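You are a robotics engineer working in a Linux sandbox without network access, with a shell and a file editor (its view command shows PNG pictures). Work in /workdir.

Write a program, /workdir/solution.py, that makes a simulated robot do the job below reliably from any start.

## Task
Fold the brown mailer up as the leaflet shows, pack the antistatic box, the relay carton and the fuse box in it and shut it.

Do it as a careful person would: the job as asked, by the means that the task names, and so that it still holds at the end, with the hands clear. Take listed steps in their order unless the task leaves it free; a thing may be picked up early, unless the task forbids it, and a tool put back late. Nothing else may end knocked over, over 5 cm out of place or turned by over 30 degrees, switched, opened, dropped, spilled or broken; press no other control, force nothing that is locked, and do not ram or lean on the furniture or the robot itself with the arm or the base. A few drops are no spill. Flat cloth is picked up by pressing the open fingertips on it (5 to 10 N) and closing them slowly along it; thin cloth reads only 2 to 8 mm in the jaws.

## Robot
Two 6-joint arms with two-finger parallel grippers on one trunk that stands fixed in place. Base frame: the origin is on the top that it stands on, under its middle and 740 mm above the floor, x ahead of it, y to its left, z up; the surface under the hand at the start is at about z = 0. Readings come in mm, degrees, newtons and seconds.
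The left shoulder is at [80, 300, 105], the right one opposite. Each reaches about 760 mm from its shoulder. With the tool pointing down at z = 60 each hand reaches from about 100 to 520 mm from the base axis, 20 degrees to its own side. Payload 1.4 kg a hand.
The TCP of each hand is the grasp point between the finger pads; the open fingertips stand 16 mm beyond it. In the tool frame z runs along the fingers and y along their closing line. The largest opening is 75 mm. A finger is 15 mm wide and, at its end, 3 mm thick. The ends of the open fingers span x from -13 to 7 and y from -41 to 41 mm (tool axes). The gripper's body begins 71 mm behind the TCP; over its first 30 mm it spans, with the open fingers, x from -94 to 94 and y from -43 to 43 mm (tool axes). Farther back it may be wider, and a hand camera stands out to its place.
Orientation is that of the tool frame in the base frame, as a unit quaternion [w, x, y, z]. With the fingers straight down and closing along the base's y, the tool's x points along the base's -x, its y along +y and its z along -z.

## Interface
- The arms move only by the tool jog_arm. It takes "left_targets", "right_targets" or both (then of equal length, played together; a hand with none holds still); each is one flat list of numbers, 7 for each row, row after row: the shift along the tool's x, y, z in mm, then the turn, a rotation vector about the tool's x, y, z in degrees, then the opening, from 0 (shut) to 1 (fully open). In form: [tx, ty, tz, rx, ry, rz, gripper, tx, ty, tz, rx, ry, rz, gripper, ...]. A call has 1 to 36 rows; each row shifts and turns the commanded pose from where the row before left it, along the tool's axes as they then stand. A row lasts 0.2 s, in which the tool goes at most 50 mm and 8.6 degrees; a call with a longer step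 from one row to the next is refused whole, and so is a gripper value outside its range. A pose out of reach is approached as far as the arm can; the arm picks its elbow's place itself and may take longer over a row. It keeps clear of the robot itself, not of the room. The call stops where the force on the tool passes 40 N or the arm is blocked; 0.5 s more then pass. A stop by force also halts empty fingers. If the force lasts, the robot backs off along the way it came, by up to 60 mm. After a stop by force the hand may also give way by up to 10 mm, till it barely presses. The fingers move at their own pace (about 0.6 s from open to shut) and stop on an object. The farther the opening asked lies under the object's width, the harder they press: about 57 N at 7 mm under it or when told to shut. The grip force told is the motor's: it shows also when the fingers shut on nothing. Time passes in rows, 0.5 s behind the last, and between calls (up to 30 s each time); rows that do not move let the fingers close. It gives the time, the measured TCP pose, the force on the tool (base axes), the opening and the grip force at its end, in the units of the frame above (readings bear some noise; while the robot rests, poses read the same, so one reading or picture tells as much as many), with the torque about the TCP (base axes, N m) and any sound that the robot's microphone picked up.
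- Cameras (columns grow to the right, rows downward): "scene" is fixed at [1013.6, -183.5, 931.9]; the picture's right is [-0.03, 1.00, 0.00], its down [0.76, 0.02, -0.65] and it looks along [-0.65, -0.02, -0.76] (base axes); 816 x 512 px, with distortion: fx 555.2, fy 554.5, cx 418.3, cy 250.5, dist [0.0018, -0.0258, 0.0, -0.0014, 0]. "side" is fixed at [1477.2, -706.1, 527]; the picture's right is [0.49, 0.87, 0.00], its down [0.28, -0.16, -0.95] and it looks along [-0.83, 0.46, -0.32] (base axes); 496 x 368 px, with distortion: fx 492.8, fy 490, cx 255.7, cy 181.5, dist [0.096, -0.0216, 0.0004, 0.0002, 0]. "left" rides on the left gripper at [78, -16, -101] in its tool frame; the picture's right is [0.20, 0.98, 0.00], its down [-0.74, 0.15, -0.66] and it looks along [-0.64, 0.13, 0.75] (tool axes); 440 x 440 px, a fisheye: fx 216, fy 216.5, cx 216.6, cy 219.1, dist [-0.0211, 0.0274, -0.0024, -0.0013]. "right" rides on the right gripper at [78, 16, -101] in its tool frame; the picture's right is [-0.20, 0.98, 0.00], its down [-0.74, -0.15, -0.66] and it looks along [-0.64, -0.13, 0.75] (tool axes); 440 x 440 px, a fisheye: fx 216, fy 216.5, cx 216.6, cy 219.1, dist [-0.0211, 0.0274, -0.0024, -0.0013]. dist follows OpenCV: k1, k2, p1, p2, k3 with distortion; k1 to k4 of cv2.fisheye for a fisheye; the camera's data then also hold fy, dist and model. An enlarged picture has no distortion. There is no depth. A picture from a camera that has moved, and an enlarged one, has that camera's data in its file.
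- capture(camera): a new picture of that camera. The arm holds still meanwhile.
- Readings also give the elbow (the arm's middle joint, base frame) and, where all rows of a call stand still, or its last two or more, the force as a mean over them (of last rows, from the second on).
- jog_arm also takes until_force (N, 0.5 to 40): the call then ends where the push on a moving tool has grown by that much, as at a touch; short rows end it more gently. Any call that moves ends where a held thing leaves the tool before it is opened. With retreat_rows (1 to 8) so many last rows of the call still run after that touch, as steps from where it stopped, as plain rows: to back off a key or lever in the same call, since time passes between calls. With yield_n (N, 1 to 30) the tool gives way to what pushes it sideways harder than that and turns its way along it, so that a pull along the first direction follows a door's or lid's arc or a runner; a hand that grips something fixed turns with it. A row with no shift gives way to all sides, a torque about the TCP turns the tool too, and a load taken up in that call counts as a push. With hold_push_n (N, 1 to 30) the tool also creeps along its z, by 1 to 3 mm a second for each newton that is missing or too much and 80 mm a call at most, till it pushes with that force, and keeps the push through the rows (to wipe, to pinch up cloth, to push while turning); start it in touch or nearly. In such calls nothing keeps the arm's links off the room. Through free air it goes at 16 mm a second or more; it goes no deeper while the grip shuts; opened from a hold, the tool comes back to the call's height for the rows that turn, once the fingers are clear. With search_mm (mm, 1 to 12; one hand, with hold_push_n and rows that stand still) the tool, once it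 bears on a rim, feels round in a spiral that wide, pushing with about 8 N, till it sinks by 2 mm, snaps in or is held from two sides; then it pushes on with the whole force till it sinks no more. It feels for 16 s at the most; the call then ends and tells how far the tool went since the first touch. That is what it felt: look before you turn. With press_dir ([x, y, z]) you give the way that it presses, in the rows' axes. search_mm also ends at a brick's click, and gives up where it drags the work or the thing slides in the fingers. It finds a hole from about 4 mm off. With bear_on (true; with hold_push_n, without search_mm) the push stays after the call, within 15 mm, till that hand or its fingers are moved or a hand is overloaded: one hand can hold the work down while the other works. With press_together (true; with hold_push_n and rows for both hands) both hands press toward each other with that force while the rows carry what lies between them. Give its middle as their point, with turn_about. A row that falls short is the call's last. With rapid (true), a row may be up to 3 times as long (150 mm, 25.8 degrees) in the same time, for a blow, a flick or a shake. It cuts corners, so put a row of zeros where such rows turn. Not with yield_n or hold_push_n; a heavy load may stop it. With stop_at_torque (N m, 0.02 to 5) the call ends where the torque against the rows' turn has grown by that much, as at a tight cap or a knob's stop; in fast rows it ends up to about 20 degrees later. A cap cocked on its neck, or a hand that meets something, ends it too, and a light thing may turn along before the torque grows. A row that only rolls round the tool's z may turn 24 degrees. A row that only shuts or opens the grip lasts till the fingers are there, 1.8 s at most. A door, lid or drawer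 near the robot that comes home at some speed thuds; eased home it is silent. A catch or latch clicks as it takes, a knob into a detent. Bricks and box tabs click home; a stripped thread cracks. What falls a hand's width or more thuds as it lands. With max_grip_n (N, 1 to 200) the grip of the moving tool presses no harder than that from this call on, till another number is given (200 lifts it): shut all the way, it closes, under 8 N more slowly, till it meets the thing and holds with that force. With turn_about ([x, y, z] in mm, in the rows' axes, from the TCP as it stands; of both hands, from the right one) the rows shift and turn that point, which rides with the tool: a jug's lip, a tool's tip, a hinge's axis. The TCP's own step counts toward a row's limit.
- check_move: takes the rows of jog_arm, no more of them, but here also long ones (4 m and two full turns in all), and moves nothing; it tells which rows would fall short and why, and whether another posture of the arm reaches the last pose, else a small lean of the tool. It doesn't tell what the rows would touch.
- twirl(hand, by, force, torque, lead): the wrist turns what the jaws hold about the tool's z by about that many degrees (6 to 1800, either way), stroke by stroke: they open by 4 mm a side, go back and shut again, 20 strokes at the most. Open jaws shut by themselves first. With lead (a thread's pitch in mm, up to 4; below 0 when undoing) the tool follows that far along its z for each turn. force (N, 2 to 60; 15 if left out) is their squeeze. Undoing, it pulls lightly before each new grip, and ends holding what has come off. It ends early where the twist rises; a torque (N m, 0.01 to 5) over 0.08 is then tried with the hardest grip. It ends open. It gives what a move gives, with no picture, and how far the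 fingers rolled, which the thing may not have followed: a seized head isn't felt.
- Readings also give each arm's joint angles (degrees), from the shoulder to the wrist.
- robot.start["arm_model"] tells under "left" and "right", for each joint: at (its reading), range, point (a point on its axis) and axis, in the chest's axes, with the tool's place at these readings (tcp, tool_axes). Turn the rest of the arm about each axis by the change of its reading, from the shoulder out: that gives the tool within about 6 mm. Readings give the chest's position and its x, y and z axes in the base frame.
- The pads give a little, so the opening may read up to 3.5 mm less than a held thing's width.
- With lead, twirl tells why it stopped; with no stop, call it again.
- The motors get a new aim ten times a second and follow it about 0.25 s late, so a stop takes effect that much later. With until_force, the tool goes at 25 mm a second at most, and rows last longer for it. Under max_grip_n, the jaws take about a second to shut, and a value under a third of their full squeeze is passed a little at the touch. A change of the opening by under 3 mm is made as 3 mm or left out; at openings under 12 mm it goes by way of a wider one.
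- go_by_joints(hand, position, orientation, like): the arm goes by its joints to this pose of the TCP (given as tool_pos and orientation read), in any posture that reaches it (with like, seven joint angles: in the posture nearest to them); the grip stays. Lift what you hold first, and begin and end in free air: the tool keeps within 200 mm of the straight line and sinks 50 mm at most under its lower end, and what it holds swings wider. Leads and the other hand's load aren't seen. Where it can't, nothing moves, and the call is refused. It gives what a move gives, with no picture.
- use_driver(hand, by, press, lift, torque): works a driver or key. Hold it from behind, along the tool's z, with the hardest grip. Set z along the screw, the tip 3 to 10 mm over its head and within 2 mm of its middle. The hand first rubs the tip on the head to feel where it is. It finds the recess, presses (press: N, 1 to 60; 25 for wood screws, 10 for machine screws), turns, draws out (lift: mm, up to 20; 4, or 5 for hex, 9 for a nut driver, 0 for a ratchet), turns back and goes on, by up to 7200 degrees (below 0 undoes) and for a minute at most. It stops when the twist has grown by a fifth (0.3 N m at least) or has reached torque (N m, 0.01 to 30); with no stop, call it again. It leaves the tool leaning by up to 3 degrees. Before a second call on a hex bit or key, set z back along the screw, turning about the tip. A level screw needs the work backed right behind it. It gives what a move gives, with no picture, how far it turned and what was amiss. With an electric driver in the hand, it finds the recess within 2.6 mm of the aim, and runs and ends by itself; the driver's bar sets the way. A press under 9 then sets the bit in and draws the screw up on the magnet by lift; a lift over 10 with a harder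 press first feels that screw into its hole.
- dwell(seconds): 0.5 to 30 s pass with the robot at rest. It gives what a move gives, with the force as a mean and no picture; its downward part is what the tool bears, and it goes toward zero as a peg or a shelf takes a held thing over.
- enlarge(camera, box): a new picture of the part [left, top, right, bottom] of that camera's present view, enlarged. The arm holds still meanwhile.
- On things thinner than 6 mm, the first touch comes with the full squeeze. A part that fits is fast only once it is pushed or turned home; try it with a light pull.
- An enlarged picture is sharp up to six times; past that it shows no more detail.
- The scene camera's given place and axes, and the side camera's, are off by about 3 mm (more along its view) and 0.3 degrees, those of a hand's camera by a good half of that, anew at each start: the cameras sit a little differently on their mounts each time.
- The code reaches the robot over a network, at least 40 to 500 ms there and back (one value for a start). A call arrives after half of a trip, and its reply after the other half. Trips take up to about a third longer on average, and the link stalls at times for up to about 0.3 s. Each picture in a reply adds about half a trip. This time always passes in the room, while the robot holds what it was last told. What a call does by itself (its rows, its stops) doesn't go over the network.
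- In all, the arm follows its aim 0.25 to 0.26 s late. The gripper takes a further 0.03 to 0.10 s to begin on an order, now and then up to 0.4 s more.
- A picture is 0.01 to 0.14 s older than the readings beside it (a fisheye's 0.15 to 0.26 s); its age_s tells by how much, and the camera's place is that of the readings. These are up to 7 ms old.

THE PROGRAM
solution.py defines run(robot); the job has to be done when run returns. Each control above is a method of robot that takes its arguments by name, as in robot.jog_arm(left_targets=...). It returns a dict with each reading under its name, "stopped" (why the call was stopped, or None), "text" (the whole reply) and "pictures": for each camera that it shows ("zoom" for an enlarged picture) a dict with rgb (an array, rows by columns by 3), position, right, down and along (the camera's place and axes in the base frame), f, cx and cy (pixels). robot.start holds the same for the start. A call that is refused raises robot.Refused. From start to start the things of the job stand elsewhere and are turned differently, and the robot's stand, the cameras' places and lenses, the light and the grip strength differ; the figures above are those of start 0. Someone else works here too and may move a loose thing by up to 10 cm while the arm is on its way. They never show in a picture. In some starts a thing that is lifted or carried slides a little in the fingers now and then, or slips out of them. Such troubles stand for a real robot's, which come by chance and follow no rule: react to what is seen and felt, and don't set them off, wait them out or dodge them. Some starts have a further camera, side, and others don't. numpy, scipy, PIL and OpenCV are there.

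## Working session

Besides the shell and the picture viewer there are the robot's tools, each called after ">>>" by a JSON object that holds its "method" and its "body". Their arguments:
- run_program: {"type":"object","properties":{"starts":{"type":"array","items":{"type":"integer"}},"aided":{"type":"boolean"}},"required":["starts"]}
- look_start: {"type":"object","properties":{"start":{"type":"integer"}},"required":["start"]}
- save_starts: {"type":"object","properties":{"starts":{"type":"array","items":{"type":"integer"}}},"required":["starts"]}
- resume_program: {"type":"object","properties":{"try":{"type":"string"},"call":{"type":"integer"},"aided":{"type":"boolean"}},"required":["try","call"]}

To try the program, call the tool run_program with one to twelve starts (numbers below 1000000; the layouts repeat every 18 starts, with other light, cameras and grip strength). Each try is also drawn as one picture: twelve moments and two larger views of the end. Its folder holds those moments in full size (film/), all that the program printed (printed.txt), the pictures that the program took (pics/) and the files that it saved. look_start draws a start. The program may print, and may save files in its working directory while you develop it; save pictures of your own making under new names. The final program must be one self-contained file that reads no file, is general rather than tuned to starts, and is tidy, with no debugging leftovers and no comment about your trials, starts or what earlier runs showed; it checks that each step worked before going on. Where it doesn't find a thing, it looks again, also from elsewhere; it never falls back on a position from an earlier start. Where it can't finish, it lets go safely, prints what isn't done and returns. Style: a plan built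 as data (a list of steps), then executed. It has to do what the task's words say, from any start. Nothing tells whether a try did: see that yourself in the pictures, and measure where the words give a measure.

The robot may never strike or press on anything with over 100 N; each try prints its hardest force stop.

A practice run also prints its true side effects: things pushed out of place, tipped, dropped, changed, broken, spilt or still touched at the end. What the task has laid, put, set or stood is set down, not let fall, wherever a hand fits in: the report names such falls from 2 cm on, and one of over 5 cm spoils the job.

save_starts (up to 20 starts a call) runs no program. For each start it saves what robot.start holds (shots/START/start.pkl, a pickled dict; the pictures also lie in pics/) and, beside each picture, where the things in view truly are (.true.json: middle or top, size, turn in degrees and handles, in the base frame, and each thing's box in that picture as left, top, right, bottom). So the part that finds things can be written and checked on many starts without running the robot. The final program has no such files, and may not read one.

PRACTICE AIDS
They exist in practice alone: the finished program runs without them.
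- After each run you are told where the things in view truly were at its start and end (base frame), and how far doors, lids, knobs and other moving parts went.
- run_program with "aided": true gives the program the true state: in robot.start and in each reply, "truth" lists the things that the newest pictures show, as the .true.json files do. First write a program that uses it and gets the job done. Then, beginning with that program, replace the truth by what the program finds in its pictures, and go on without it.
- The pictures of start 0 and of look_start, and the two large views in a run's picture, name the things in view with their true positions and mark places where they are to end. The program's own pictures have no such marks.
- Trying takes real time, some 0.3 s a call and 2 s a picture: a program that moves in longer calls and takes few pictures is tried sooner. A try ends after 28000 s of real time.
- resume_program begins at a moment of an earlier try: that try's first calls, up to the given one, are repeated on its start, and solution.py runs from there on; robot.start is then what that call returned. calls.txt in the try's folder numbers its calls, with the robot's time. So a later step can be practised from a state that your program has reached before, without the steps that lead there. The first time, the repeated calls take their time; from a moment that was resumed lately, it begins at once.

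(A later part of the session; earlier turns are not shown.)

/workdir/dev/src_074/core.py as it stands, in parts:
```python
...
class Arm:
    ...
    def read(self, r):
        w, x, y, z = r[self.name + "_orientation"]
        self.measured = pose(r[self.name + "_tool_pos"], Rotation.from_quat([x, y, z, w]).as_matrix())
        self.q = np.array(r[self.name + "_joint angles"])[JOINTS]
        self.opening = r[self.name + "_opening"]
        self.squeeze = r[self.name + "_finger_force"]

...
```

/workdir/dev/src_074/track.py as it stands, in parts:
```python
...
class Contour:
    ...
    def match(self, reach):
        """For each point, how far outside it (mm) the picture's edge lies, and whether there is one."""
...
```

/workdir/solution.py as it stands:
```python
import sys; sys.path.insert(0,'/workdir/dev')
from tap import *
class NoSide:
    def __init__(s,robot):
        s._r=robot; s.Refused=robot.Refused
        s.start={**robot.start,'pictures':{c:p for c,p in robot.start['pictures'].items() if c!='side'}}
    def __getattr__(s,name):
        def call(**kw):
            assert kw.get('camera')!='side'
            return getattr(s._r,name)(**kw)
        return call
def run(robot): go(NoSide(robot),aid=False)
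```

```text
truly, parts that move: brown mailer front wall turns from 90 (shut) to 0 (open) degrees: 0 at the start, 0 to 148.3 on the way, 89.2 at the end; brown mailer right front ear turns from 90 (shut) to 0 (open) degrees: 0 at the start, -31.9 to 160.7 on the way, 89.6 at the end; brown mailer left front ear turns from 90 (shut) to 0 (open) degrees: 0 at the start, -31.9 to 151.6 on the way, 89.6 at the end; brown mailer left lid wing turns from 90 (shut) to 0 (open) degrees: 0 at the start, -1.7 to 169.1 on the way, 91.4 at the end; brown mailer left inner wall turns from 90 (shut) to 0 (open) degrees: 0 at the start, 0 to 116.5 on the way, 85.9 at the end; brown mailer left back ear turns from 90 (shut) to 0 (open) degrees: 0 at the start, -76 to 161.2 on the way, 89.6 at the end; brown mailer left wall top turns from 90 (shut) to 0 (open) degrees: 0 at the start, -1.6 to 99.1 on the way, 93.5 at the end; brown mailer right outer wall turns from 90 (shut) to 0 (open) degrees: 0 at the start, 0 to 90.5 on the way, 89.6 at the end

start 140: the program ran to its end; ended at 1211 s after 662 calls; force stops 0; side effects: none; picture: runs/076_start140/film.png
truly, at the start (base frame, mm): brown mailer middle [244.0, 217.0, 2.0], turned 101.0 degrees; antistatic box middle [307.0, -188.0, 9.0], turned 122.0 degrees; brown mailer inside top [240.0, 216.0, 3.0], turned 101.0 degrees; relay carton middle [394.0, -3.0, 9.0], turned -66.0 degrees; fuse box middle [135.0, -90.0, 9.0], turned 77.0 degrees; brown mailer front wall middle [342.0, 236.0, 2.0], turned to 0.0 degrees (shut 90.0, open 0.0); brown mailer right front ear middle [316.0, 368.0, 2.0], turned to -0.0 degrees (shut 90.0, open 0.0); brown mailer right outer wall middle [217.0, 357.0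, 2.0], turned to 0.0 degrees (shut 90.0, open 0.0); brown mailer left front ear middle [366.0, 103.0, 2.0], turned to -0.0 degrees (shut 90.0, open 0.0); brown mailer right wall top middle [210.0, 394.0, 2.0], turned to 0.0 degrees (shut 90.0, open 0.0); brown mailer right inner wall middle [203.0, 430.0, 2.0], turned to 0.0 degrees (shut 90.0, open 0.0); brown mailer left outer wall middle [270.0, 77.0, 2.0], turned to 0.0 degrees (shut 90.0, open 0.0); brown mailer back wall middle [145.0, 198.0, 2.0], turned to -0.0 degrees (shut 90.0, open 0.0); brown mailer right back ear middle [121.0, 331.0, 2.0], turned to 0.0 degrees (shut 90.0, open 0.0); brown mailer left wall top middle [277.0, 40.0, 2.0], turned to 0.0 degrees (shut 90.0, open 0.0); brown mailer left inner wall middle [284.0, 4.0, 2.0], turned to 0.0 degrees (shut 90.0, open 0.0)
truly, at the end (base frame, mm): brown mailer middle [346.0, 40.0, 2.0], turned 88.0 degrees; antistatic box middle [313.0, 17.0, 12.0], turned -94.0 degrees; brown mailer inside top [342.0, 40.0, 3.0], turned 88.0 degrees; relay carton middle [371.0, 87.0, 12.0], turned 90.0 degrees; fuse box middle [372.0, -4.0, 12.0], turned 88.0 degrees; brown mailer left wall top middle [342.0, -66.0, 69.0], turned to 92.4 degrees (shut 90.0, open 0.0); brown mailer right wall top middle [349.0, 145.0, 69.0], turned to 93.8 degrees (shut 90.0, open 0.0); brown mailer left outer wall middle [342.0, -69.0, 36.0], turned to 89.6 degrees (shut 90.0, open 0.0); brown mailer left front ear middle [379.0, -67.0, 35.0], turned to 89.6 degrees (shut 90.0, open 0.0); brown mailer right outer wall middle [349.0, 148.0, 36.0], turned to 89.6 degrees (shut 90.0, open 0.0); brown mailer left lid wing middle [343.0, -57.0, 42.0], turned to 91.7 degrees (shut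 90.0, open 0.0); brown mailer left inner wall middle [343.0, -62.0, 36.0], turned to 87.0 degrees (shut 90.0, open 0.0); brown mailer right lid wing middle [348.0, 136.0, 42.0], turned to 91.3 degrees (shut 90.0, open 0.0); brown mailer right inner wall middle [348.0, 141.0, 36.0], turned to 85.6 degrees (shut 90.0, open 0.0); brown mailer left back ear middle [307.0, -64.0, 34.0], turned to 89.6 degrees (shut 90.0, open 0.0); brown mailer right back ear middle [313.0, 146.0, 34.0], turned to 89.6 degrees (shut 90.0, open 0.0)
truly, parts that move: brown mailer front wall turns from 90 (shut) to 0 (open) degrees: 0 at the start, 0 to 145.9 on the way, 89.2 at the end; brown mailer right front ear turns from 90 (shut) to 0 (open) degrees: -0 at the start, -25.4 to 149.8 on the way, 89.6 at the end; brown mailer right outer wall turns from 90 (shut) to 0 (open) degrees: 0 at the start, -8.6 to 90.4 on the way, 89.6 at the end; brown mailer left front ear turns from 90 (shut) to 0 (open) degrees: -0 at the start, -25.4 to 164.4 on the way, 89.6 at the end; brown mailer right wall top turns from 90 (shut) to 0 (open) degrees: 0 at the start, -1 to 98.4 on the way, 93.8 at the end; brown mailer right inner wall turns from 90 (shut) to 0 (open) degrees: 0 at the start, 0 to 116.4 on the way, 85.6 at the end; brown mailer left outer wall turns from 90 (shut) to 0 (open) degrees: 0 at the start, -0.1 to 90.7 on the way, 89.6 at the end; brown mailer back wall turns from 90 (shut) to 0 (open) degrees: -0 at the start, -0.1 to 91.1 on the way, 91.1 at the end
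```

```bash
cd /workdir; cp dev/solution_074.py solution.py; grep -n "calib" runs/076_start133/out.txt | cut -c1-260; sed -n '/^#5/,$p' runs/076_start133/out.txt | cut -c1-190 | head -90; echo; grep -H "FAILED\|^[a-z].*: " runs/076_start*/out.txt | cut -c1-200
```

```text
1: calib 10 sightings le ri sc le ri sc le ri sc sc  rms 0.61 L [-0.1  0.9 -0.2  1.5 -0.3  3.2] R [ 0.2 -0.5  1.2 -2.5 -1.9  3.6] M-true (4.1,-1.6,0.9)
17: calib 26 sightings le ri sc le ri sc le ri sc sc le ri sc le ri sc le ri sc le ri sc le ri sc sc  rms 0.81 L [-1.6  0.8  0.4  1.9 -0.6  2. ] R [ 1.1 -0.6  1.2 -3.1 -2.1  4.1] M-true (10.0,3.9,1.7)
#5 draw the mailer near c158 t=270
   . slide [140   0   3] [-140    0    3] [-0.9 -3.4  0. ] [-10.8  -5.4   0. ] z [np.float64(2.0), np.float64(2.0)] c161 N7/11 B=76 (-39.4,75.9,8.4)
   . slide [140   0   3] [-140    0    3] [ 1.6 -0.6  0. ] [-0.1 -0.3  0. ] z [np.float64(2.0), np.float64(2.0)] c162 N9/8 B=76 (-43.4,81.3,7.4)
 look9 0.84 t=292 M=(298,36,88) moved(2.8,-4.7,-1.5) err(1.1,-0.8,-0.5)
#6 pry up the front wall c167 t=292
   . pry down c172 l(59,-105,-7) e(1,-1,-1) o74.2 g0 F59.2,-142.0,-8.5/58.6,-67.8,-6.4 N23/1  (-1.1,0.8,0.5)
   . pry shut c173 l(58,-104,-7) e(0,-1,-1) o62.7 g12 F58.4,-135.5,-8.5/57.8,-72.8,-6.4 N25/1  (-0.8,-3.2,0.5)
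   . pry 35 c174 l(58,-91,14) e(-0,7,2) o62.6 g11 F58.3,-117.8,30.7/57.4,-65.1,-3.0 N24/1 F=35 (-0.8,-3.2,0.5)
 look10 0.83 t=321 M=(303,36,88) moved(0.3,-4.7,-0.6) err(1.1,-0.6,-0.0) F=7[9]
   . pry down c187 l(59,-107,-6) e(0,-1,-0) o74.4 g0 F58.8,-143.7,-8.0/58.3,-69.4,-5.0 N23/1  (-1.1,0.6,0.0)
   . pry shut c188 l(58,-109,-7) e(-0,-3,-1) o61.6 g9 F58.4,-139.9,-8.1/58.1,-78.4,-6.0 N23/1  (-0.5,-7.4,0.0)
   . pry step c191 l(58,-107,-1) e(-0,1,2) o69.2 g0 F58.2,-140.8,-6.4/58.0,-72.5,4.6 N12/1  (-1.8,-4.5,0.0)
   . pry down c193 l(58,-106,-6) e(1,-1,-0) o68.9 g0 F58.3,-140.8,-8.1/57.5,-72.0,-4.8 N20/1  (-1.8,-4.5,0.0)
   . pry shut c194 l(58,-109,-7) e(1,-3,-0) o62.1 g10 F58.3,-140.0,-7.9/57.6,-77.9,-5.4 N22/1  (-0.5,-7.4,0.0)
   . pry step c197 l(58,-108,-1) e(-0,0,1) o68.8 g0 F58.1,-141.8,-6.7/57.5,-74.0,4.9 N11/1  (-1.6,-6.5,0.0)
   . pry down c199 l(58,-108,-6) e(1,-1,-0) o68.4 g0 F58.3,-141.7,-8.2/56.9,-73.4,-4.5 N22/1  (-1.6,-6.5,0.0)
   . pry shut c200 l(57,-111,-7) e(0,-4,-1) o60.8 g7 F57.7,-141.1,-8.1/56.4,-80.4,-5.4 N22/1  (-0.5,-8.4,0.0)
   . pry step c203 l(57,-108,-0) e(0,1,2) o68.4 g0 F57.9,-142.0,-6.4/56.9,-74.7,5.5 N13/1  (-1.6,-6.5,0.0)
   . pry down c205 l(57,-109,-6) e(0,-1,0) o68.0 g0 F57.9,-142.4,-8.1/56.1,-74.6,-3.1 N22/1  (-1.6,-6.5,0.0)
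   . pry shut c206 l(57,-114,-6) e(-0,-6,-1) o55.5 g10 F57.4,-141.3,-8.0/56.0,-85.9,-4.8 N21/1  (-0.5,-8.4,0.0)
   . pry 35 c207 l(56,-100,15) e(-0,9,3) o55.5 g10 F56.8,-124.0,28.5/55.3,-76.1,0.6 N27/1 F=41 (-0.5,-8.4,0.0)
 look11 0.81 t=393 M=(314,36,87) moved(0.2,-11.1,-0.9) err(0.6,-0.7,-0.9) F=10[12]
#7 raise the front wall c214 t=393
   . front 11 c225 l(12,-143,17) e(-16,-9,3) o0.0 g45 N4/20  (-0.6,0.7,0.9)
   . front 24 c226 l(13,-130,27) e(-15,-2,-2) o0.0 g46 N8/20  (-0.6,0.7,0.9)
   . front 37 c227 l(17,-116,37) e(-11,6,-5) o0.0 g45 N6/20  (-0.6,0.7,0.9)
   . front 51 c228 l(33,-64,45) e(5,39,-1) o0.0 g46 N8/19  (-0.6,0.7,0.9)
raise the front wall: the fingers have missed the front wall
 look12 0.83 t=434 M=(307,34,85) moved(-2.6,6.3,-1.9) err(0.6,-1.2,-0.8) F=10[12] FE+=2[1] FE-=0[1]
   . front 11 c251 l(16,-144,19) e(-12,-11,5) o0.0 g44 N5/21  (-0.6,1.2,0.8)
   . front 26 c252 l(17,-137,29) e(-11,-10,-2) o0.0 g44 N2/20  (-0.6,1.2,0.8)
   . front 35 c253 l(19,-128,36) e(-9,-6,-5) o0.0 g44 N5/20  (-0.6,1.2,0.8)
   . front 44 c254 l(28,-90,49) e(0,26,1) o0.0 g44 N5/20  (-0.6,1.2,0.8)
   . front 83 c255 l(35,-40,51) e(7,34,-5) o0.0 g44 N2/21  (-0.6,1.2,0.8)
raise the front wall: the fingers have missed the front wall
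 look13 0.81 t=476 M=(303,33,84) moved(-1.3,4.1,-1.3) err(0.8,-0.9,-0.0) F=10[12] FE+=2[1] FE-=-1[1]
   . front 10 c278 l(11,-143,16) e(-17,-10,3) o0.0 g46 N1/21  (-0.8,0.9,0.0)
   . front 24 c279 l(13,-135,28) e(-15,-6,-1) o0.0 g46 N2/21  (-0.8,0.9,0.0)
   . front 36 c280 l(15,-124,36) e(-13,-2,-5) o0.0 g46 N6/21  (-0.8,0.9,0.0)
   . front 46 c281 l(28,-71,49) e(0,40,2) o0.0 g46 N1/21  (-0.8,0.9,0.0)
raise the front wall: the fingers have missed the front wall
 look14 0.82 t=517 M=(297,31,83) moved(-2.5,6.0,-0.8) err(0.2,-0.7,-0.8) F=10[12] FE+=2[1] FE-=-0[1]
FAILED raise the front wall

runs/076_start130/out.txt:roll a side wall over and lock it: the inner wall doesn't go down
runs/076_start132/out.txt:raise the front wall: the arm stopped: stopped in row 17 (left hand): the force on the tool passed its limit at 40 N (the readings are from after the stop); the commanded pos
runs/076_start133/out.txt:raise the front wall: the fingers have missed the front wall
runs/076_start133/out.txt:raise the front wall: the fingers have missed the front wall
runs/076_start133/out.txt:raise the front wall: the fingers have missed the front wall
runs/076_start133/out.txt:FAILED raise the front wall
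runs/076_start135/out.txt:pack the relay carton: the relay carton is not in the fingers
runs/076_start136/out.txt:pack the fuse box: the fuse box is not in the fingers
runs/076_start139/out.txt:pack the fuse box: the fuse box is not in the fingers
```

View /workdir/runs/076_start133/film.png

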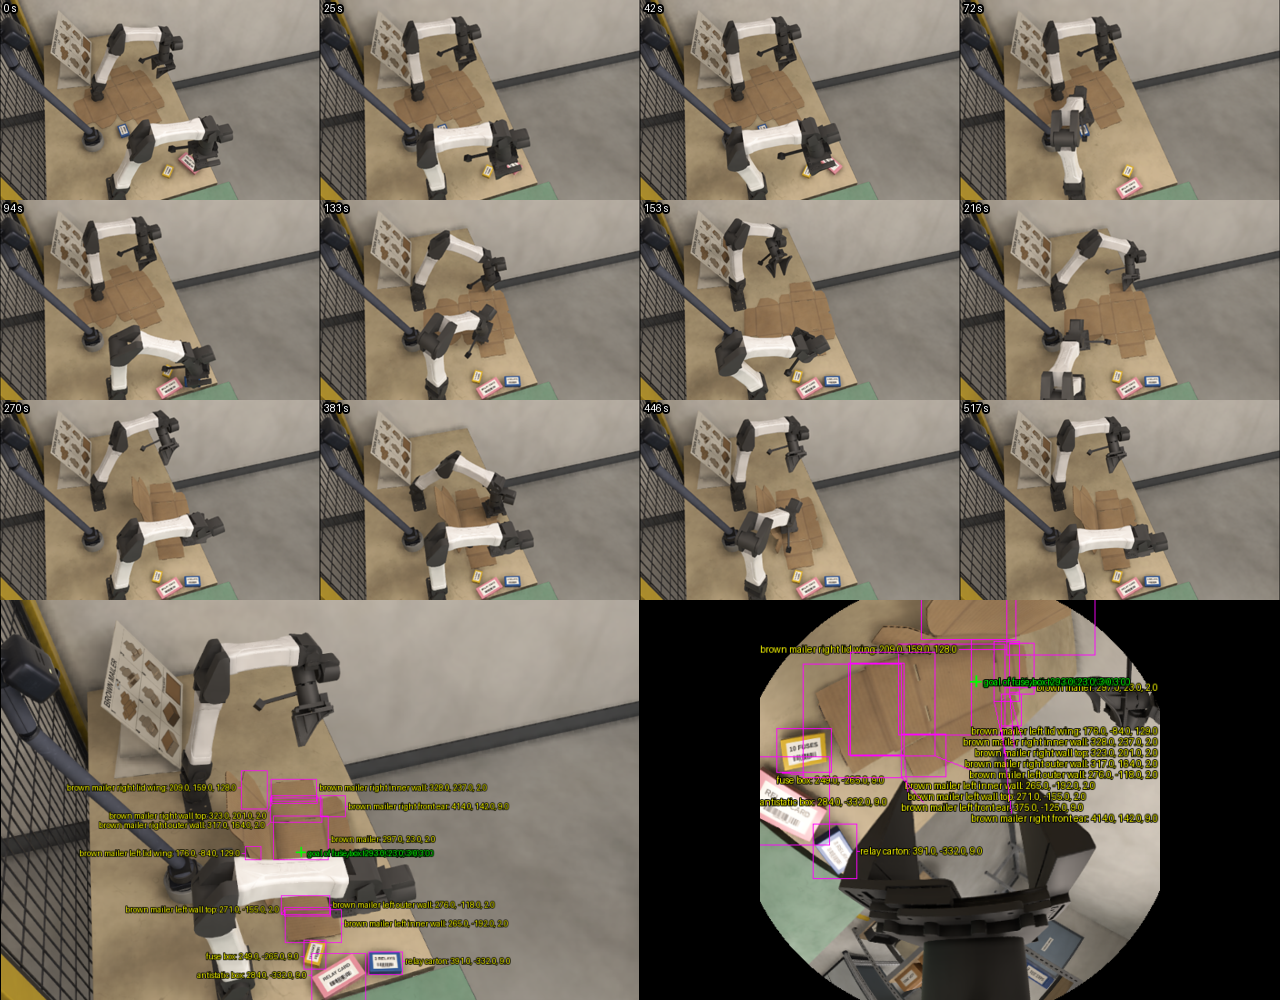

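```bash
cd /workdir; cat > dev/t94.py <<'E'
import glob,re,sys
for d in sorted(glob.glob('runs/07[236]_start*')):
    try: L=open(d+'/out.txt').read().split('\n')
    except: continue
    step=None; z={}; fr=[]; cal=''
    for l in L:
        if l.startswith('#'): step=int(l.split()[0][1:])
        m=re.match(r'\s+\. pry down c\d+ (\w)\((-?\d+),(-?\d+),(-?\d+)\)',l)
        if m and step not in z: z[step]=m[1]+m[4]
        m=re.match(r'\s+\. front (\d+) c\d+ \w\((-?\d+),(-?\d+),(-?\d+)\) e\((.*?)\)',l)
        if m and not fr: fr=[m[1],m[2],m[3],m[4],m[5]]
        if l.startswith(' calib'): cal=l[l.find('rms'):]
    print(d[5:],z,fr,cal)
E
python3 dev/t94.py | cut -c1-210; grep -n "note(" src/fold.py | head -8
```

```text
072_start79 {3: 'l-3', 6: 'l-8', 11: 'r0'} ['17', '28', '-122', '21', '-0,3,1'] rms 0.72 L [-1.3  1.1  0.   2.2 -0.5  2. ] R [ 0.9 -0.7  1.2 -3.  -2.2  4.2] M-true (7.7,4.0,1.3)
072_start82 {3: 'l1', 6: 'l-2', 11: 'r-2', 16: 'l-3'} ['15', '28', '-128', '14', '0,-0,-4'] rms 0.56 L [ 1.  -0.4  0.8 -1.7  1.2  1.7] R [-0.7  0.4 -0.   0.6 -0.1 -0.9] M-true (-2.2,-1.6,-0.2)
072_start83 {3: 'r2', 6: 'r-4', 16: 'r-5'} ['16', '30', '-124', '19', '2,2,0'] rms 0.43 L [-0.3 -0.3  1.1  0.3 -0.7  2.5] R [-0.2 -0.1  0.7  1.2 -0.6  0.5] M-true (1.2,9.3,-0.4)
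072_start84 {3: 'l3', 6: 'l1', 11: 'r-5', 16: 'l-1'} ['17', '27', '-128', '16', '-1,-1,-4'] rms 0.63 L [ 1.  -0.7  0.8 -1.6 -0.7 -1.9] R [-1.1  0.6  0.2  2.1  0.7 -2.6] M-true (-6.8,0.3,-0.6)
072_start86 {3: 'l4', 6: 'l-1', 11: 'r-2', 16: 'l-3'} ['16', '27', '-129', '17', '-1,0,-3'] rms 0.5 L [-0.1 -0.2  0.3 -1.  -1.6  0.8] R [-0.3  0.3 -0.  -0.2 -0.  -1.8] M-true (-2.0,-1.3,-0.3)
072_start87 {3: 'l3', 6: 'l-4', 11: 'r-4', 16: 'l-5'} ['21', '20', '-135', '28', '-8,-5,2'] rms 0.55 L [-0.5  0.2  0.8  2.9 -1.4  1.7] R [-0.4  0.8  0.2  3.4 -1.1 -1.4] M-true (-2.7,14.9,0.7)
072_start88 {3: 'l1', 6: 'l-3', 11: 'r-1', 16: 'l-4'} ['16', '26', '-125', '18', '-2,1,-0'] rms 0.51 L [ 0.1  0.1  0.3 -1.2 -0.8 -2.4] R [-0.2  0.2  0.1 -0.8 -0.8  2.6] M-true (1.6,-3.3,0.2)
072_start89 {3: 'l4', 6: 'l-1', 11: 'r-2', 16: 'l-3'} ['16', '29', '-126', '18', '1,2,-0'] rms 0.59 L [ 0.   0.1  0.3 -0.8 -1.   0.8] R [-1.2  0.2  0.2 -0.1 -2.3  0.5] M-true (0.3,-1.1,0.2)
072_start90 {3: 'r1', 6: 'r-3', 16: 'r-3'} ['15', '25', '-127', '18', '-3,2,0'] rms 0.44 L [-0.6  0.4  0.1 -0.8 -1.9 -4.6] R [ 0.7 -0.4  0.8 -1.9  1.9  2.2] M-true (-1.9,-2.6,-0.3)
072_start91 {3: 'l2', 6: 'l2', 11: 'r-1', 16: 'l0'} ['16', '28', '-130', '15', '0,-1,-5'] rms 0.55 L [ 0.7 -0.5  0.1 -5.6  1.   2.8] R [ 0.  -0.2 -0.  -4.1  1.7  2. ] M-true (0.4,-20.7,-0.5)
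072_start92 {3: 'l3', 6: 'l1', 11: 'r-5', 16: 'l-2'} ['17', '27', '-130', '18', '-1,1,-2'] rms 0.54 L [ 0.3 -0.5  0.8 -1.2 -0.5  3.1] R [-0.7  0.7 -0.2  2.5  1.2 -1. ] M-true (-4.3,1.8,-0.3)
072_start93 {3: 'l1', 6: 'l-4', 11: 'r2', 16: 'l-4'} ['17', '31', '-119', '22', '3,3,3'] rms 0.88 L [-1.2  0.5 -0.3  0.6 -2.5 -1.7] R [ 1.  -0.8  1.  -4.9 -0.6  1. ] M-true (5.4,-4.9,1.3)
073_start100 {3: 'l1', 6: 'l-1', 11: 'r-3', 16: 'l-3'} ['15', '28', '-128', '18', '0,1,-1'] rms 0.54 L [ 0.7 -0.2  0.5 -1.3  1.3  1.5] R [-0.7  0.5 -0.   0.5 -0.1 -1.2] M-true (-1.1,-0.9,-0.5)
073_start101 {3: 'r2', 6: 'r-4', 16: 'r-4'} ['15', '30', '-127', '17', '2,1,-1'] rms 0.45 L [-0.2 -0.4  1.2  0.3 -0.6  2.3] R [-0.4 -0.   0.7  1.3 -0.7  0.4] M-true (0.8,8.2,-0.2)
073_start102 {3: 'l1', 6: 'l0', 11: 'r-5', 16: 'l-2'} ['17', '27', '-130', '17', '-1,-0,-4'] rms 0.65 L [ 0.8 -0.7  1.  -1.9 -0.5 -1.8] R [-0.9  0.7 -0.2  2.1  0.6 -2.6] M-true (-5.5,2.1,-0.4)
073_start103 {3: 'r3', 6: 'r-3', 16: 'r-3'} ['14', '28', '-127', '16', '0,0,-1'] rms 0.57 L [ 0.6 -1.1  1.3 -4.2 -1.   3.6] R [-0.1  0.2 -0.2  0.1  1.5 -1.1] M-true (-5.8,-1.8,-0.6)
073_start104 {3: 'l3', 6: 'l-1', 11: 'r-1', 16: 'l-3'} ['16', '30', '-125', '19', '2,3,0'] rms 0.49 L [-0.3 -0.1  0.4 -1.2 -1.5  0.9] R [-0.3  0.3 -0.1 -0.2 -0.1 -1.7] M-true (-0.5,-2.3,-0.4)
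073_start79 {3: 'l-3', 6: 'l-8', 11: 'r-0', 16: 'l-6'} ['14', '30', '-118', '23', '2,7,8'] rms 0.71 L [-1.3  1.1 -0.   2.2 -0.6  2. ] R [ 0.9 -0.7  1.3 -3.1 -2.2  4.2] M-true (7.6,3.5,0.6)
073_start94 {} [] rms 0.35 L [ 0.9 -0.2  0.2 -1.1  2.3 -0. ] R [ 0.1  0.2  0.2 -1.4  0.7  0.5] M-true (-2.8,-3.2,-0.5)
073_start95 {3: 'r1', 6: 'r-2', 16: 'r-3'} ['16', '26', '-124', '24', '-2,4,5'] rms 0.5 L [-0.7  0.6 -0.1  0.3 -1.4 -3.6] R [-0.6  0.   0.2  0.1 -1.5  0.7] M-true (1.4,1.2,-0.3)
073_start96 {3: 'l6', 6: 'l-1', 11: 'r-6', 16: 'l-4'} ['17', '29', '-126', '22', '1,3,2'] rms 0.51 L [ 1.3 -0.1  1.   1.9  3.3 -1.5] R [-0.3  0.3  0.7  3.2 -0.3  2.7] M-true (0.3,14.2,-0.1)
073_start97 {3: 'l-3', 6: 'l-7', 11: 'r1'} ['19', '29', '-123', '24', '1,3,3'] rms 0.72 L [-1.4  1.1 -0.2  2.3 -0.5  1.8] R [ 1.1 -0.7  1.2 -2.8 -2.   4.2] M-true (8.8,4.7,0.8)
073_start98 {3: 'r3', 6: 'r-3', 16: 'r-4'} ['15', '27', '-126', '17', '-1,0,-1'] rms 0.56 L [ 1.5 -1.1  1.2 -3.   2.1  2.2] R [-0.7  0.1  0.1  0.2 -1.3 -0.7] M-true (-2.6,0.2,-0.2)
073_start99 {3: 'r6', 6: 'r0', 16: 'r-2'} ['17', '25', '-129', '21', '-3,1,-0'] rms 0.51 L [-0.9  0.2  0.2  0.5 -1.4 -2. ] R [-0.8 -0.4  0.5 -0.8 -1.6  1.8] M-true (0.8,0.5,0.3)
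076_start129 {3: 'l1', 6: 'l-4', 11: 'r-2', 16: 'l-4'} ['14', '29', '-123', '18', '1,2,2'] rms 0.78 L [-1.5  0.3 -0.1  0.6 -2.6 -1.7] R [ 1.2 -0.1  0.6 -5.1 -0.6  0.9] M-true (5.3,-5.2,1.0)
076_start130 {3: 'r1', 6: 'r-3', 16: 'r-4'} ['15', '28', '-126', '19', '-0,2,1'] rms 0.43 L [ 0.8 -0.1 -0.  -0.5  2.5 -0.2] R [ 0.2 -0.1  0.3 -1.   0.5  0. ] M-true (-1.0,-2.5,0.4)
076_start131 {3: 'r3', 6: 'r-1', 16: 'r-2'} ['14', '29', '-128', '18', '1,2,1'] rms 0.56 L [-0.9  0.1  0.3  0.2 -1.4 -3.7] R [-0.6  0.2 -0.3  0.5 -1.6  0.6] M-true (3.4,1.0,-0.3)
076_start132 {3: 'l6', 6: 'l-1', 11: 'r-4', 16: 'l-4'} ['17', '28', '-128', '20', '0,1,0'] rms 0.56 L [ 1.1 -0.1  0.9  2.   3.3 -1.4] R [-0.4  0.2  0.4  3.5 -0.4  2.7] M-true (0.7,13.9,-0.4)
076_start133 {3: 'l-3', 6: 'l-7'} ['11', '12', '-143', '17', '-16,-9,3'] rms 0.81 L [-1.6  0.8  0.4  1.9 -0.6  2. ] R [ 1.1 -0.6  1.2 -3.1 -2.1  4.1] M-true (10.0,3.9,1.7)
076_start134 {3: 'r2', 6: 'r-4', 16: 'r-4'} ['15', '27', '-127', '16', '-1,0,-2'] rms 0.53 L [ 1.8 -0.9  1.  -3.1  2.1  2.2] R [-1.2  0.2  0.2  0.2 -1.4 -0.9] M-true (-5.6,0.5,-0.5)
076_start135 {3: 'r4', 6: 'r0', 16: 'r-3'} ['15', '27', '-130', '19', '-1,1,-0'] rms 0.6 L [-0.8  0.2  0.5  0.3 -1.2 -1.8] R [-0.5 -0.4  0.8 -1.1 -1.8  1.8] M-true (2.5,1.5,-0.1)
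076_start136 {3: 'l1', 6: 'l-2', 11: 'r-3', 16: 'l-2'} ['16', '29', '-128', '15', '1,-0,-4'] rms 0.56 L [ 1.  -0.4  0.7 -1.4  1.2  1.5] R [-0.8  0.3  0.2  0.4 -0.1 -1.1] M-true (-3.5,-0.8,-0.6)
076_start137 {3: 'r1', 6: 'r-4', 16: 'r-4'} ['18', '28', '-125', '25', '-0,2,4'] rms 0.43 L [-0.3 -0.1  1.2  0.2 -0.6  2.4] R [-0.2 -0.2  0.9  1.  -0.8  0.7] M-true (1.7,8.1,-0.4)
076_start138 {3: 'l2', 6: 'l0', 11: 'r-4', 16: 'l-1'} ['17', '27', '-128', '19', '-1,2,-1'] rms 0.62 L [ 1.  -0.5  0.6 -1.6 -0.6 -1.8] R [-1.1  0.6 -0.   2.2  0.7 -2.4] M-true (-7.5,0.5,-1.0)
076_start139 {3: 'r2', 6: 'r-2', 16: 'r-3'} ['16', '27', '-123', '19', '-1,2,1'] rms 0.55 L [ 0.7 -1.   1.5 -4.5 -1.2  3.4] R [-0.1  0.1  0.1 -0.2  1.5 -0.6] M-true (-5.8,-1.5,-0.5)
076_start140 {3: 'l4', 6: 'l-1', 11: 'r-2', 16: 'l-2'} ['16', '28', '-129', '16', '-0,0,-3'] rms 0.5 L [-0.1 -0.1  0.2 -1.2 -1.6  1. ] R [-0.5  0.3 -0.  -0.2 -0.1 -2. ] M-true (-2.0,-2.5,-0.1)
33:        hand.job.note("pry step", hand)
41:        hand.job.note("pry down", hand)
43:        hand.job.note("pry shut", hand)
56:    hand.job.note(f"pry {angle}", hand)
82:    hand.job.note("pinch", hand)
87:            hand.job.note(f"roll {backs[-1]}", hand)
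90:        hand.job.note("press", hand)
96:        hand.job.note(f"back {back} {lid}", hand)
```

```bash
cd /workdir && cmp solution.py dev/solution_074.py && echo same && wc -l solution.py && python3 -m py_compile solution.py && echo compiles && grep -nE "open\(|pickle|np\.load|imread|imwrite|truth|\.save\(" solution.py | head; ls
```

```text
same
1929 solution.py
compiles
__pycache__
dev
out
pics
runs
shots
solution.py
src
start0
```

```bash
cd /workdir && grep -n "def raise_front" -A 95 src/fold.py; ls runs | tail -5
```

```text
102:def raise_front(hand, holder):
103-    """Slip the fingertips under the front wall's edge and push it over along its arc."""
104-    def on_wall(angle, radius, inward=0.0, onward=0.0, up=0, **options):
105-        share = np.clip((angle - 30) / 60, 0, 1)
106-        out, on = np.array([0, -cos(angle), sin(angle)]), np.array([0, sin(angle), cos(angle)])
107-        R = lean(-30 + 30 * share, 45 - 10 * share, -5 + 5 * share)
108-        return hand.to(np.array([28, -66.6, 1.5 + up]) + radius * out, R, force=onward * on - inward * out, **options)
109-
110-    def where():
111-        _, y, z = hand.tip() - (0, -66.6, 1.5)
112-        return np.degrees(np.arctan2(z, -y)), np.hypot(y, z)
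113-
114-    holder.hold((45, 27, 3), lean(0, 32, 0), 19, 30)
115-    hand.reach(on_wall(0, 86, up=90, grip=0, straight=False), on_wall(0, 86, up=1))
116-    hand.go(on_wall(1, 68), on_wall(1, 66, 4, 1), speed=40, still=1)
117-    angle, aim, extra = 0, 0, 1.5
118-    for _ in range(20):
119-        before, (angle, radius) = angle, where()
120-        if angle > aim + 24:
121-            raise Failed("the fingers have missed the front wall")
122-        aim, extra = 12 + 1.1 * angle, np.clip(extra + 0.2 * (8 - angle + before), 0, 7)
123-        if aim > 145:
124-            hand.go(on_wall(152, 55, 3, 20), speed=50, still=12)
125-            hand.job.note("press", hand)
126-            break
127-        radius = max(55, min(radius, 68) - 3 * (aim > 45))
128-        hand.go(on_wall(aim, radius, 4 * np.clip((70 - aim) / 30, 0, 1), 1.5 + 0.03 * aim + extra), speed=50)
129-        hand.job.note(f"front {aim:.0f}", hand)
130-    hand.go(*[on_wall(a, 55) for a in (140, 110, 80) if a < angle + 15], on_wall(70, 115), speed=80)
131-    holder.lift()
132-
133-
134-def fold_ear(hand, wall, wall_angle, first, last):
135-    """Sweep an ear from angle `first` round into the box, and on to angle `last`."""
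136-    ear, end = wall + " ear+", 1 if wall == "back" else -1
137-    keys = ({-20: (-3, 62, 44, 28), 45: (-5, 58, 60, 31), 135: (-8, 56, 65, 32)} if wall == "back" else
138-            {-60: (0, 15, 110, 36), 0: (0, 25, 120, 36), 135: (15, 35, 135, 34)})
139-    grips = {-38: (60, 20), -20: (54, 17), 0: (48, 14), 20: (46, 8), 35: (46, 5)} if wall == "back" else {0: (46, 5)}
140-
141-    def behind(angle, out=0, off=0, push=0.0, up=0, **options):
142-        (toward, tilt, camera, height), (radius, gap) = between(angle, keys), between(angle, grips)
143-        F = frame(ear, {wall: wall_angle, ear: angle})
144-        p = apply(F, (105 + radius + out, end * (66.6 + height), -gap - off)) + up * UP
145-        return hand.to(p, lean(toward, tilt, camera), force=push * F[:3, 2], **options)
146-
147-    if wall == "back" and first < 40:
148-        hand.go(behind(max(first, -15), 48, -15, up=60, grip=0, straight=False), behind(first, 34, -9), behind(first, 6, 11), speed=120)
149-    else:
150-        hand.go(behind(first, 0, 12, up=80 - 35 * (wall == "back"), grip=0, straight=False), behind(first, 0, 12), speed=120)
151-    hand.go(behind(first), speed=60)
152-    for angles in ((-30, -20, -10, 0), (20, 35, 50), (70, 90, 110), (130, 150, last)):
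153-        ways = [behind(a, push=1.5) for a in angles if a > first]
154-        if ways:
155-            hand.go(*ways, speed=60)
156-            hand.job.note(f"{wall} ear {angles[-1]}", hand)
157-    hand.go(behind(145), behind(120), behind(90), behind(65, 0, 3), behind(55, 29, 7, up=15), speed=100)
158-    hand.lift()
159-
160-
161-def hold_front(hand, angle):
162-    """Pinch the front wall, stand it upright and press on it. Left to lean, it would let a side wall pass upright."""
163-    def pinch(angle, back=0, **options):
164-        T = frame("front", {"front": angle}) @ at((65, -109, 1.5), axes((-sin(30), cos(30), 0), (1, 0, 0)))
165-        return hand.way(T @ pose((0, 0, -back)), **options)
166-
167-    angle = max(angle, 78)
168-    hand.reach(pinch(angle, 70, grip=56, straight=False), pinch(angle, 32))
169-    hand.reach(pinch(angle), speed=80)
170-    if hand.grip(0, 200, 5) < 1:
171-        raise Failed("the front wall is not in the fingers")
172-    hand.job.note("wall pinch", hand)
173-    hand.go(pinch(angle, force=-5 * UP), pinch(89.5, force=-8 * UP), pinch(89.5, force=-16 * UP), speed=50, still=1)
174-    hand.job.note("wall held", hand)
175-
176-
177-def at_side(hand, x, z, tilt, opening=0, force=(0, 0), **options):
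178-    """A way that puts the outer fingertip at (x, z) of the side wall's middle."""
179-    return hand.to((x, -6, z), lean(0, tilt, 90), opening, np.array([force[0], 0, force[1]]), finger(-1, opening), **options)
180-
181-
182-def round_side(hand, angle, radius, tilt, opening=0):
183-    return at_side(hand, 108 + radius * cos(angle), 1.5 + radius * sin(angle), tilt, opening, (-sin(angle), cos(angle)))
184-
185-
186-def raise_side(hand, overhangs):
187-    """Slip the fingertips under the end of a side panel, which is pried up or overhangs the table, and stand it up."""
188-    low = -14 if overhangs else 4
189-    hand.reach(at_side(hand, 266, 70, 44, straight=False), at_side(hand, 260 + 6 * overhangs, low + 3, 44), within=1.2)
190-    hand.go(at_side(hand, 250, low, 44), at_side(hand, 241, low, 45, force=(-1, -1)), at_side(hand, 231, 16, 55, force=(-1, 0)),
191-            at_side(hand, 217, 22, 58, force=(-1, 0)), speed=40)
192-    hand.job.note("in", hand)
193-    for angle, tilt in ((18, 58), (28, 66), (40, 72), (55, 70), (75, 64), (95, 58)):
194-        x, _, z = hand.tip()
195-        hand.go(round_side(hand, angle, max(106, np.hypot(x - 108, z) - 5), tilt), speed=70)
196-        hand.job.note(f"raise {angle}", hand)
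197-    hand.go(at_side(hand, 135, 105, 62), at_side(hand, 195, 90, 70), at_side(hand, 225, 130, 55), speed=120)
076_start136
076_start137
076_start138
076_start139
076_start140
```

```bash
cd /workdir && sed -n '/^def run/,$p' solution.py | head -80; grep -n "^def \|^class " solution.py | head -150
```

```text
def run(robot):
    job = Job(robot)
    plan = [Step("find the mailer and the things", job.survey, done=lambda: job.near is not None, look=False)]
    try:
        carry_out(job, plan[0])
        plan = make_plan(job)
        while plan:
            carry_out(job, plan[0])
            del plan[0]
    except Exception as trouble:
        job.let_go()
        print(f"Stopped at: {trouble}. Not done: " + "; ".join(step.name for step in plan))
25:def sin(a): return np.sin(np.radians(a))
26:def cos(a): return np.cos(np.radians(a))
27:def unit(v): return np.asarray(v, float) / np.linalg.norm(v)
28:def wrap(a): return (a + 180) % 360 - 180
29:def rot(v): return cv2.Rodrigues(np.radians(np.asarray(v, float)))[0]
30:def rotvec(R): return np.degrees(Rotation.from_matrix(R).as_rotvec())
31:def apply(T, P): return np.asarray(P, float) @ T[:3, :3].T + T[:3, 3]
32:def inv(T): return pose(-T[:3, :3].T @ T[:3, 3], T[:3, :3].T)
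33:def place(x, y, yaw): return pose((x, y, 0), rot([0, 0, yaw]))
34:def bearing(v): return np.degrees(np.arctan2(v[1], v[0]))
35:def heading(T): return bearing(T[:3, 0])
38:def pose(p=(0, 0, 0), R=None):
46:def blend(A, B, s):
51:def axes(z, x):
57:def lean(toward, tilt, camera):
62:def at(p, R, tip=TIP):
67:def to_segment(points, a, b):
73:class Failed(Exception):
77:class Way:
84:class Arm:
239:class Rig:
329:def arc(x, y, radius, first, last, count):
333:def disc(x, y, radius):
337:def mirrored(points, flip):
367:def frame(panel, angles):
376:def lifted(points, z=0.0):
380:def depth(outline, point):
385:def along(outline, step):
397:class Item:
415:class View:
449:def sample(image, pixels):
461:def cover(outlines):
469:def from_above(view, image, z=0):
474:def table_tint(view, M=None):
487:def card_and_table(view):
494:def find_table(views, M):
510:def front_part(table, margin):
519:def find_blank(views):
537:def find_item(view, item, table, z=0, near=None):
568:def fit_box(view, item, centre, pixels, border):
581:def match_blank(view, T, reach):
605:def nudge(x):
609:def sight_blank(view, M, doubt):
634:class Eyes:
715:def build_edges():
729:def hangs_on(panel, crease):
737:def frames(angles):
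741:def first_hit(F, eye, points):
752:class Contour:
796:def is_rolled(angles, side):
801:def is_hidden(angles, crease):
805:def bent(angles, changes):
811:class Fit:
903:def track(eyes, views, M, angles, expected):
924:def finger(side, opening, x=1.5):
929:def between(x, keys):
934:class Hand:
1009:def pry(hand, edge, out, width, camera, angle):
1059:def raise_back(hand, holder, angles):
1093:def raise_front(hand, holder):
1123:def fold_ear(hand, wall, wall_angle, first, last):
1149:def hold_front(hand, angle):
1163:def at_side(hand, x, z, tilt, opening=0, force=(0, 0), **options):
1168:def round_side(hand, angle, radius, tilt, opening=0):
1172:def raise_side(hand, overhangs):
1184:def roll_side(hand):
1214:def lock_side(hand):
1244:def crease_tuck(hand, lid):
1264:def start_wing(hand, lid):
1279:def crease_wing(hand, lid):
1304:def shut_lid(hand, holder, first, spring):
1342:def press_lid(hand):
1358:def grasp(flip, pitch):
1363:class Job:
1834:class Step:
1848:def make_plan(job):
1886:def carry_out(job, step):
1902:def attempt(job, step, action, *args):
1913:def inspect(job, step, expected):
1918:def run(robot):
```

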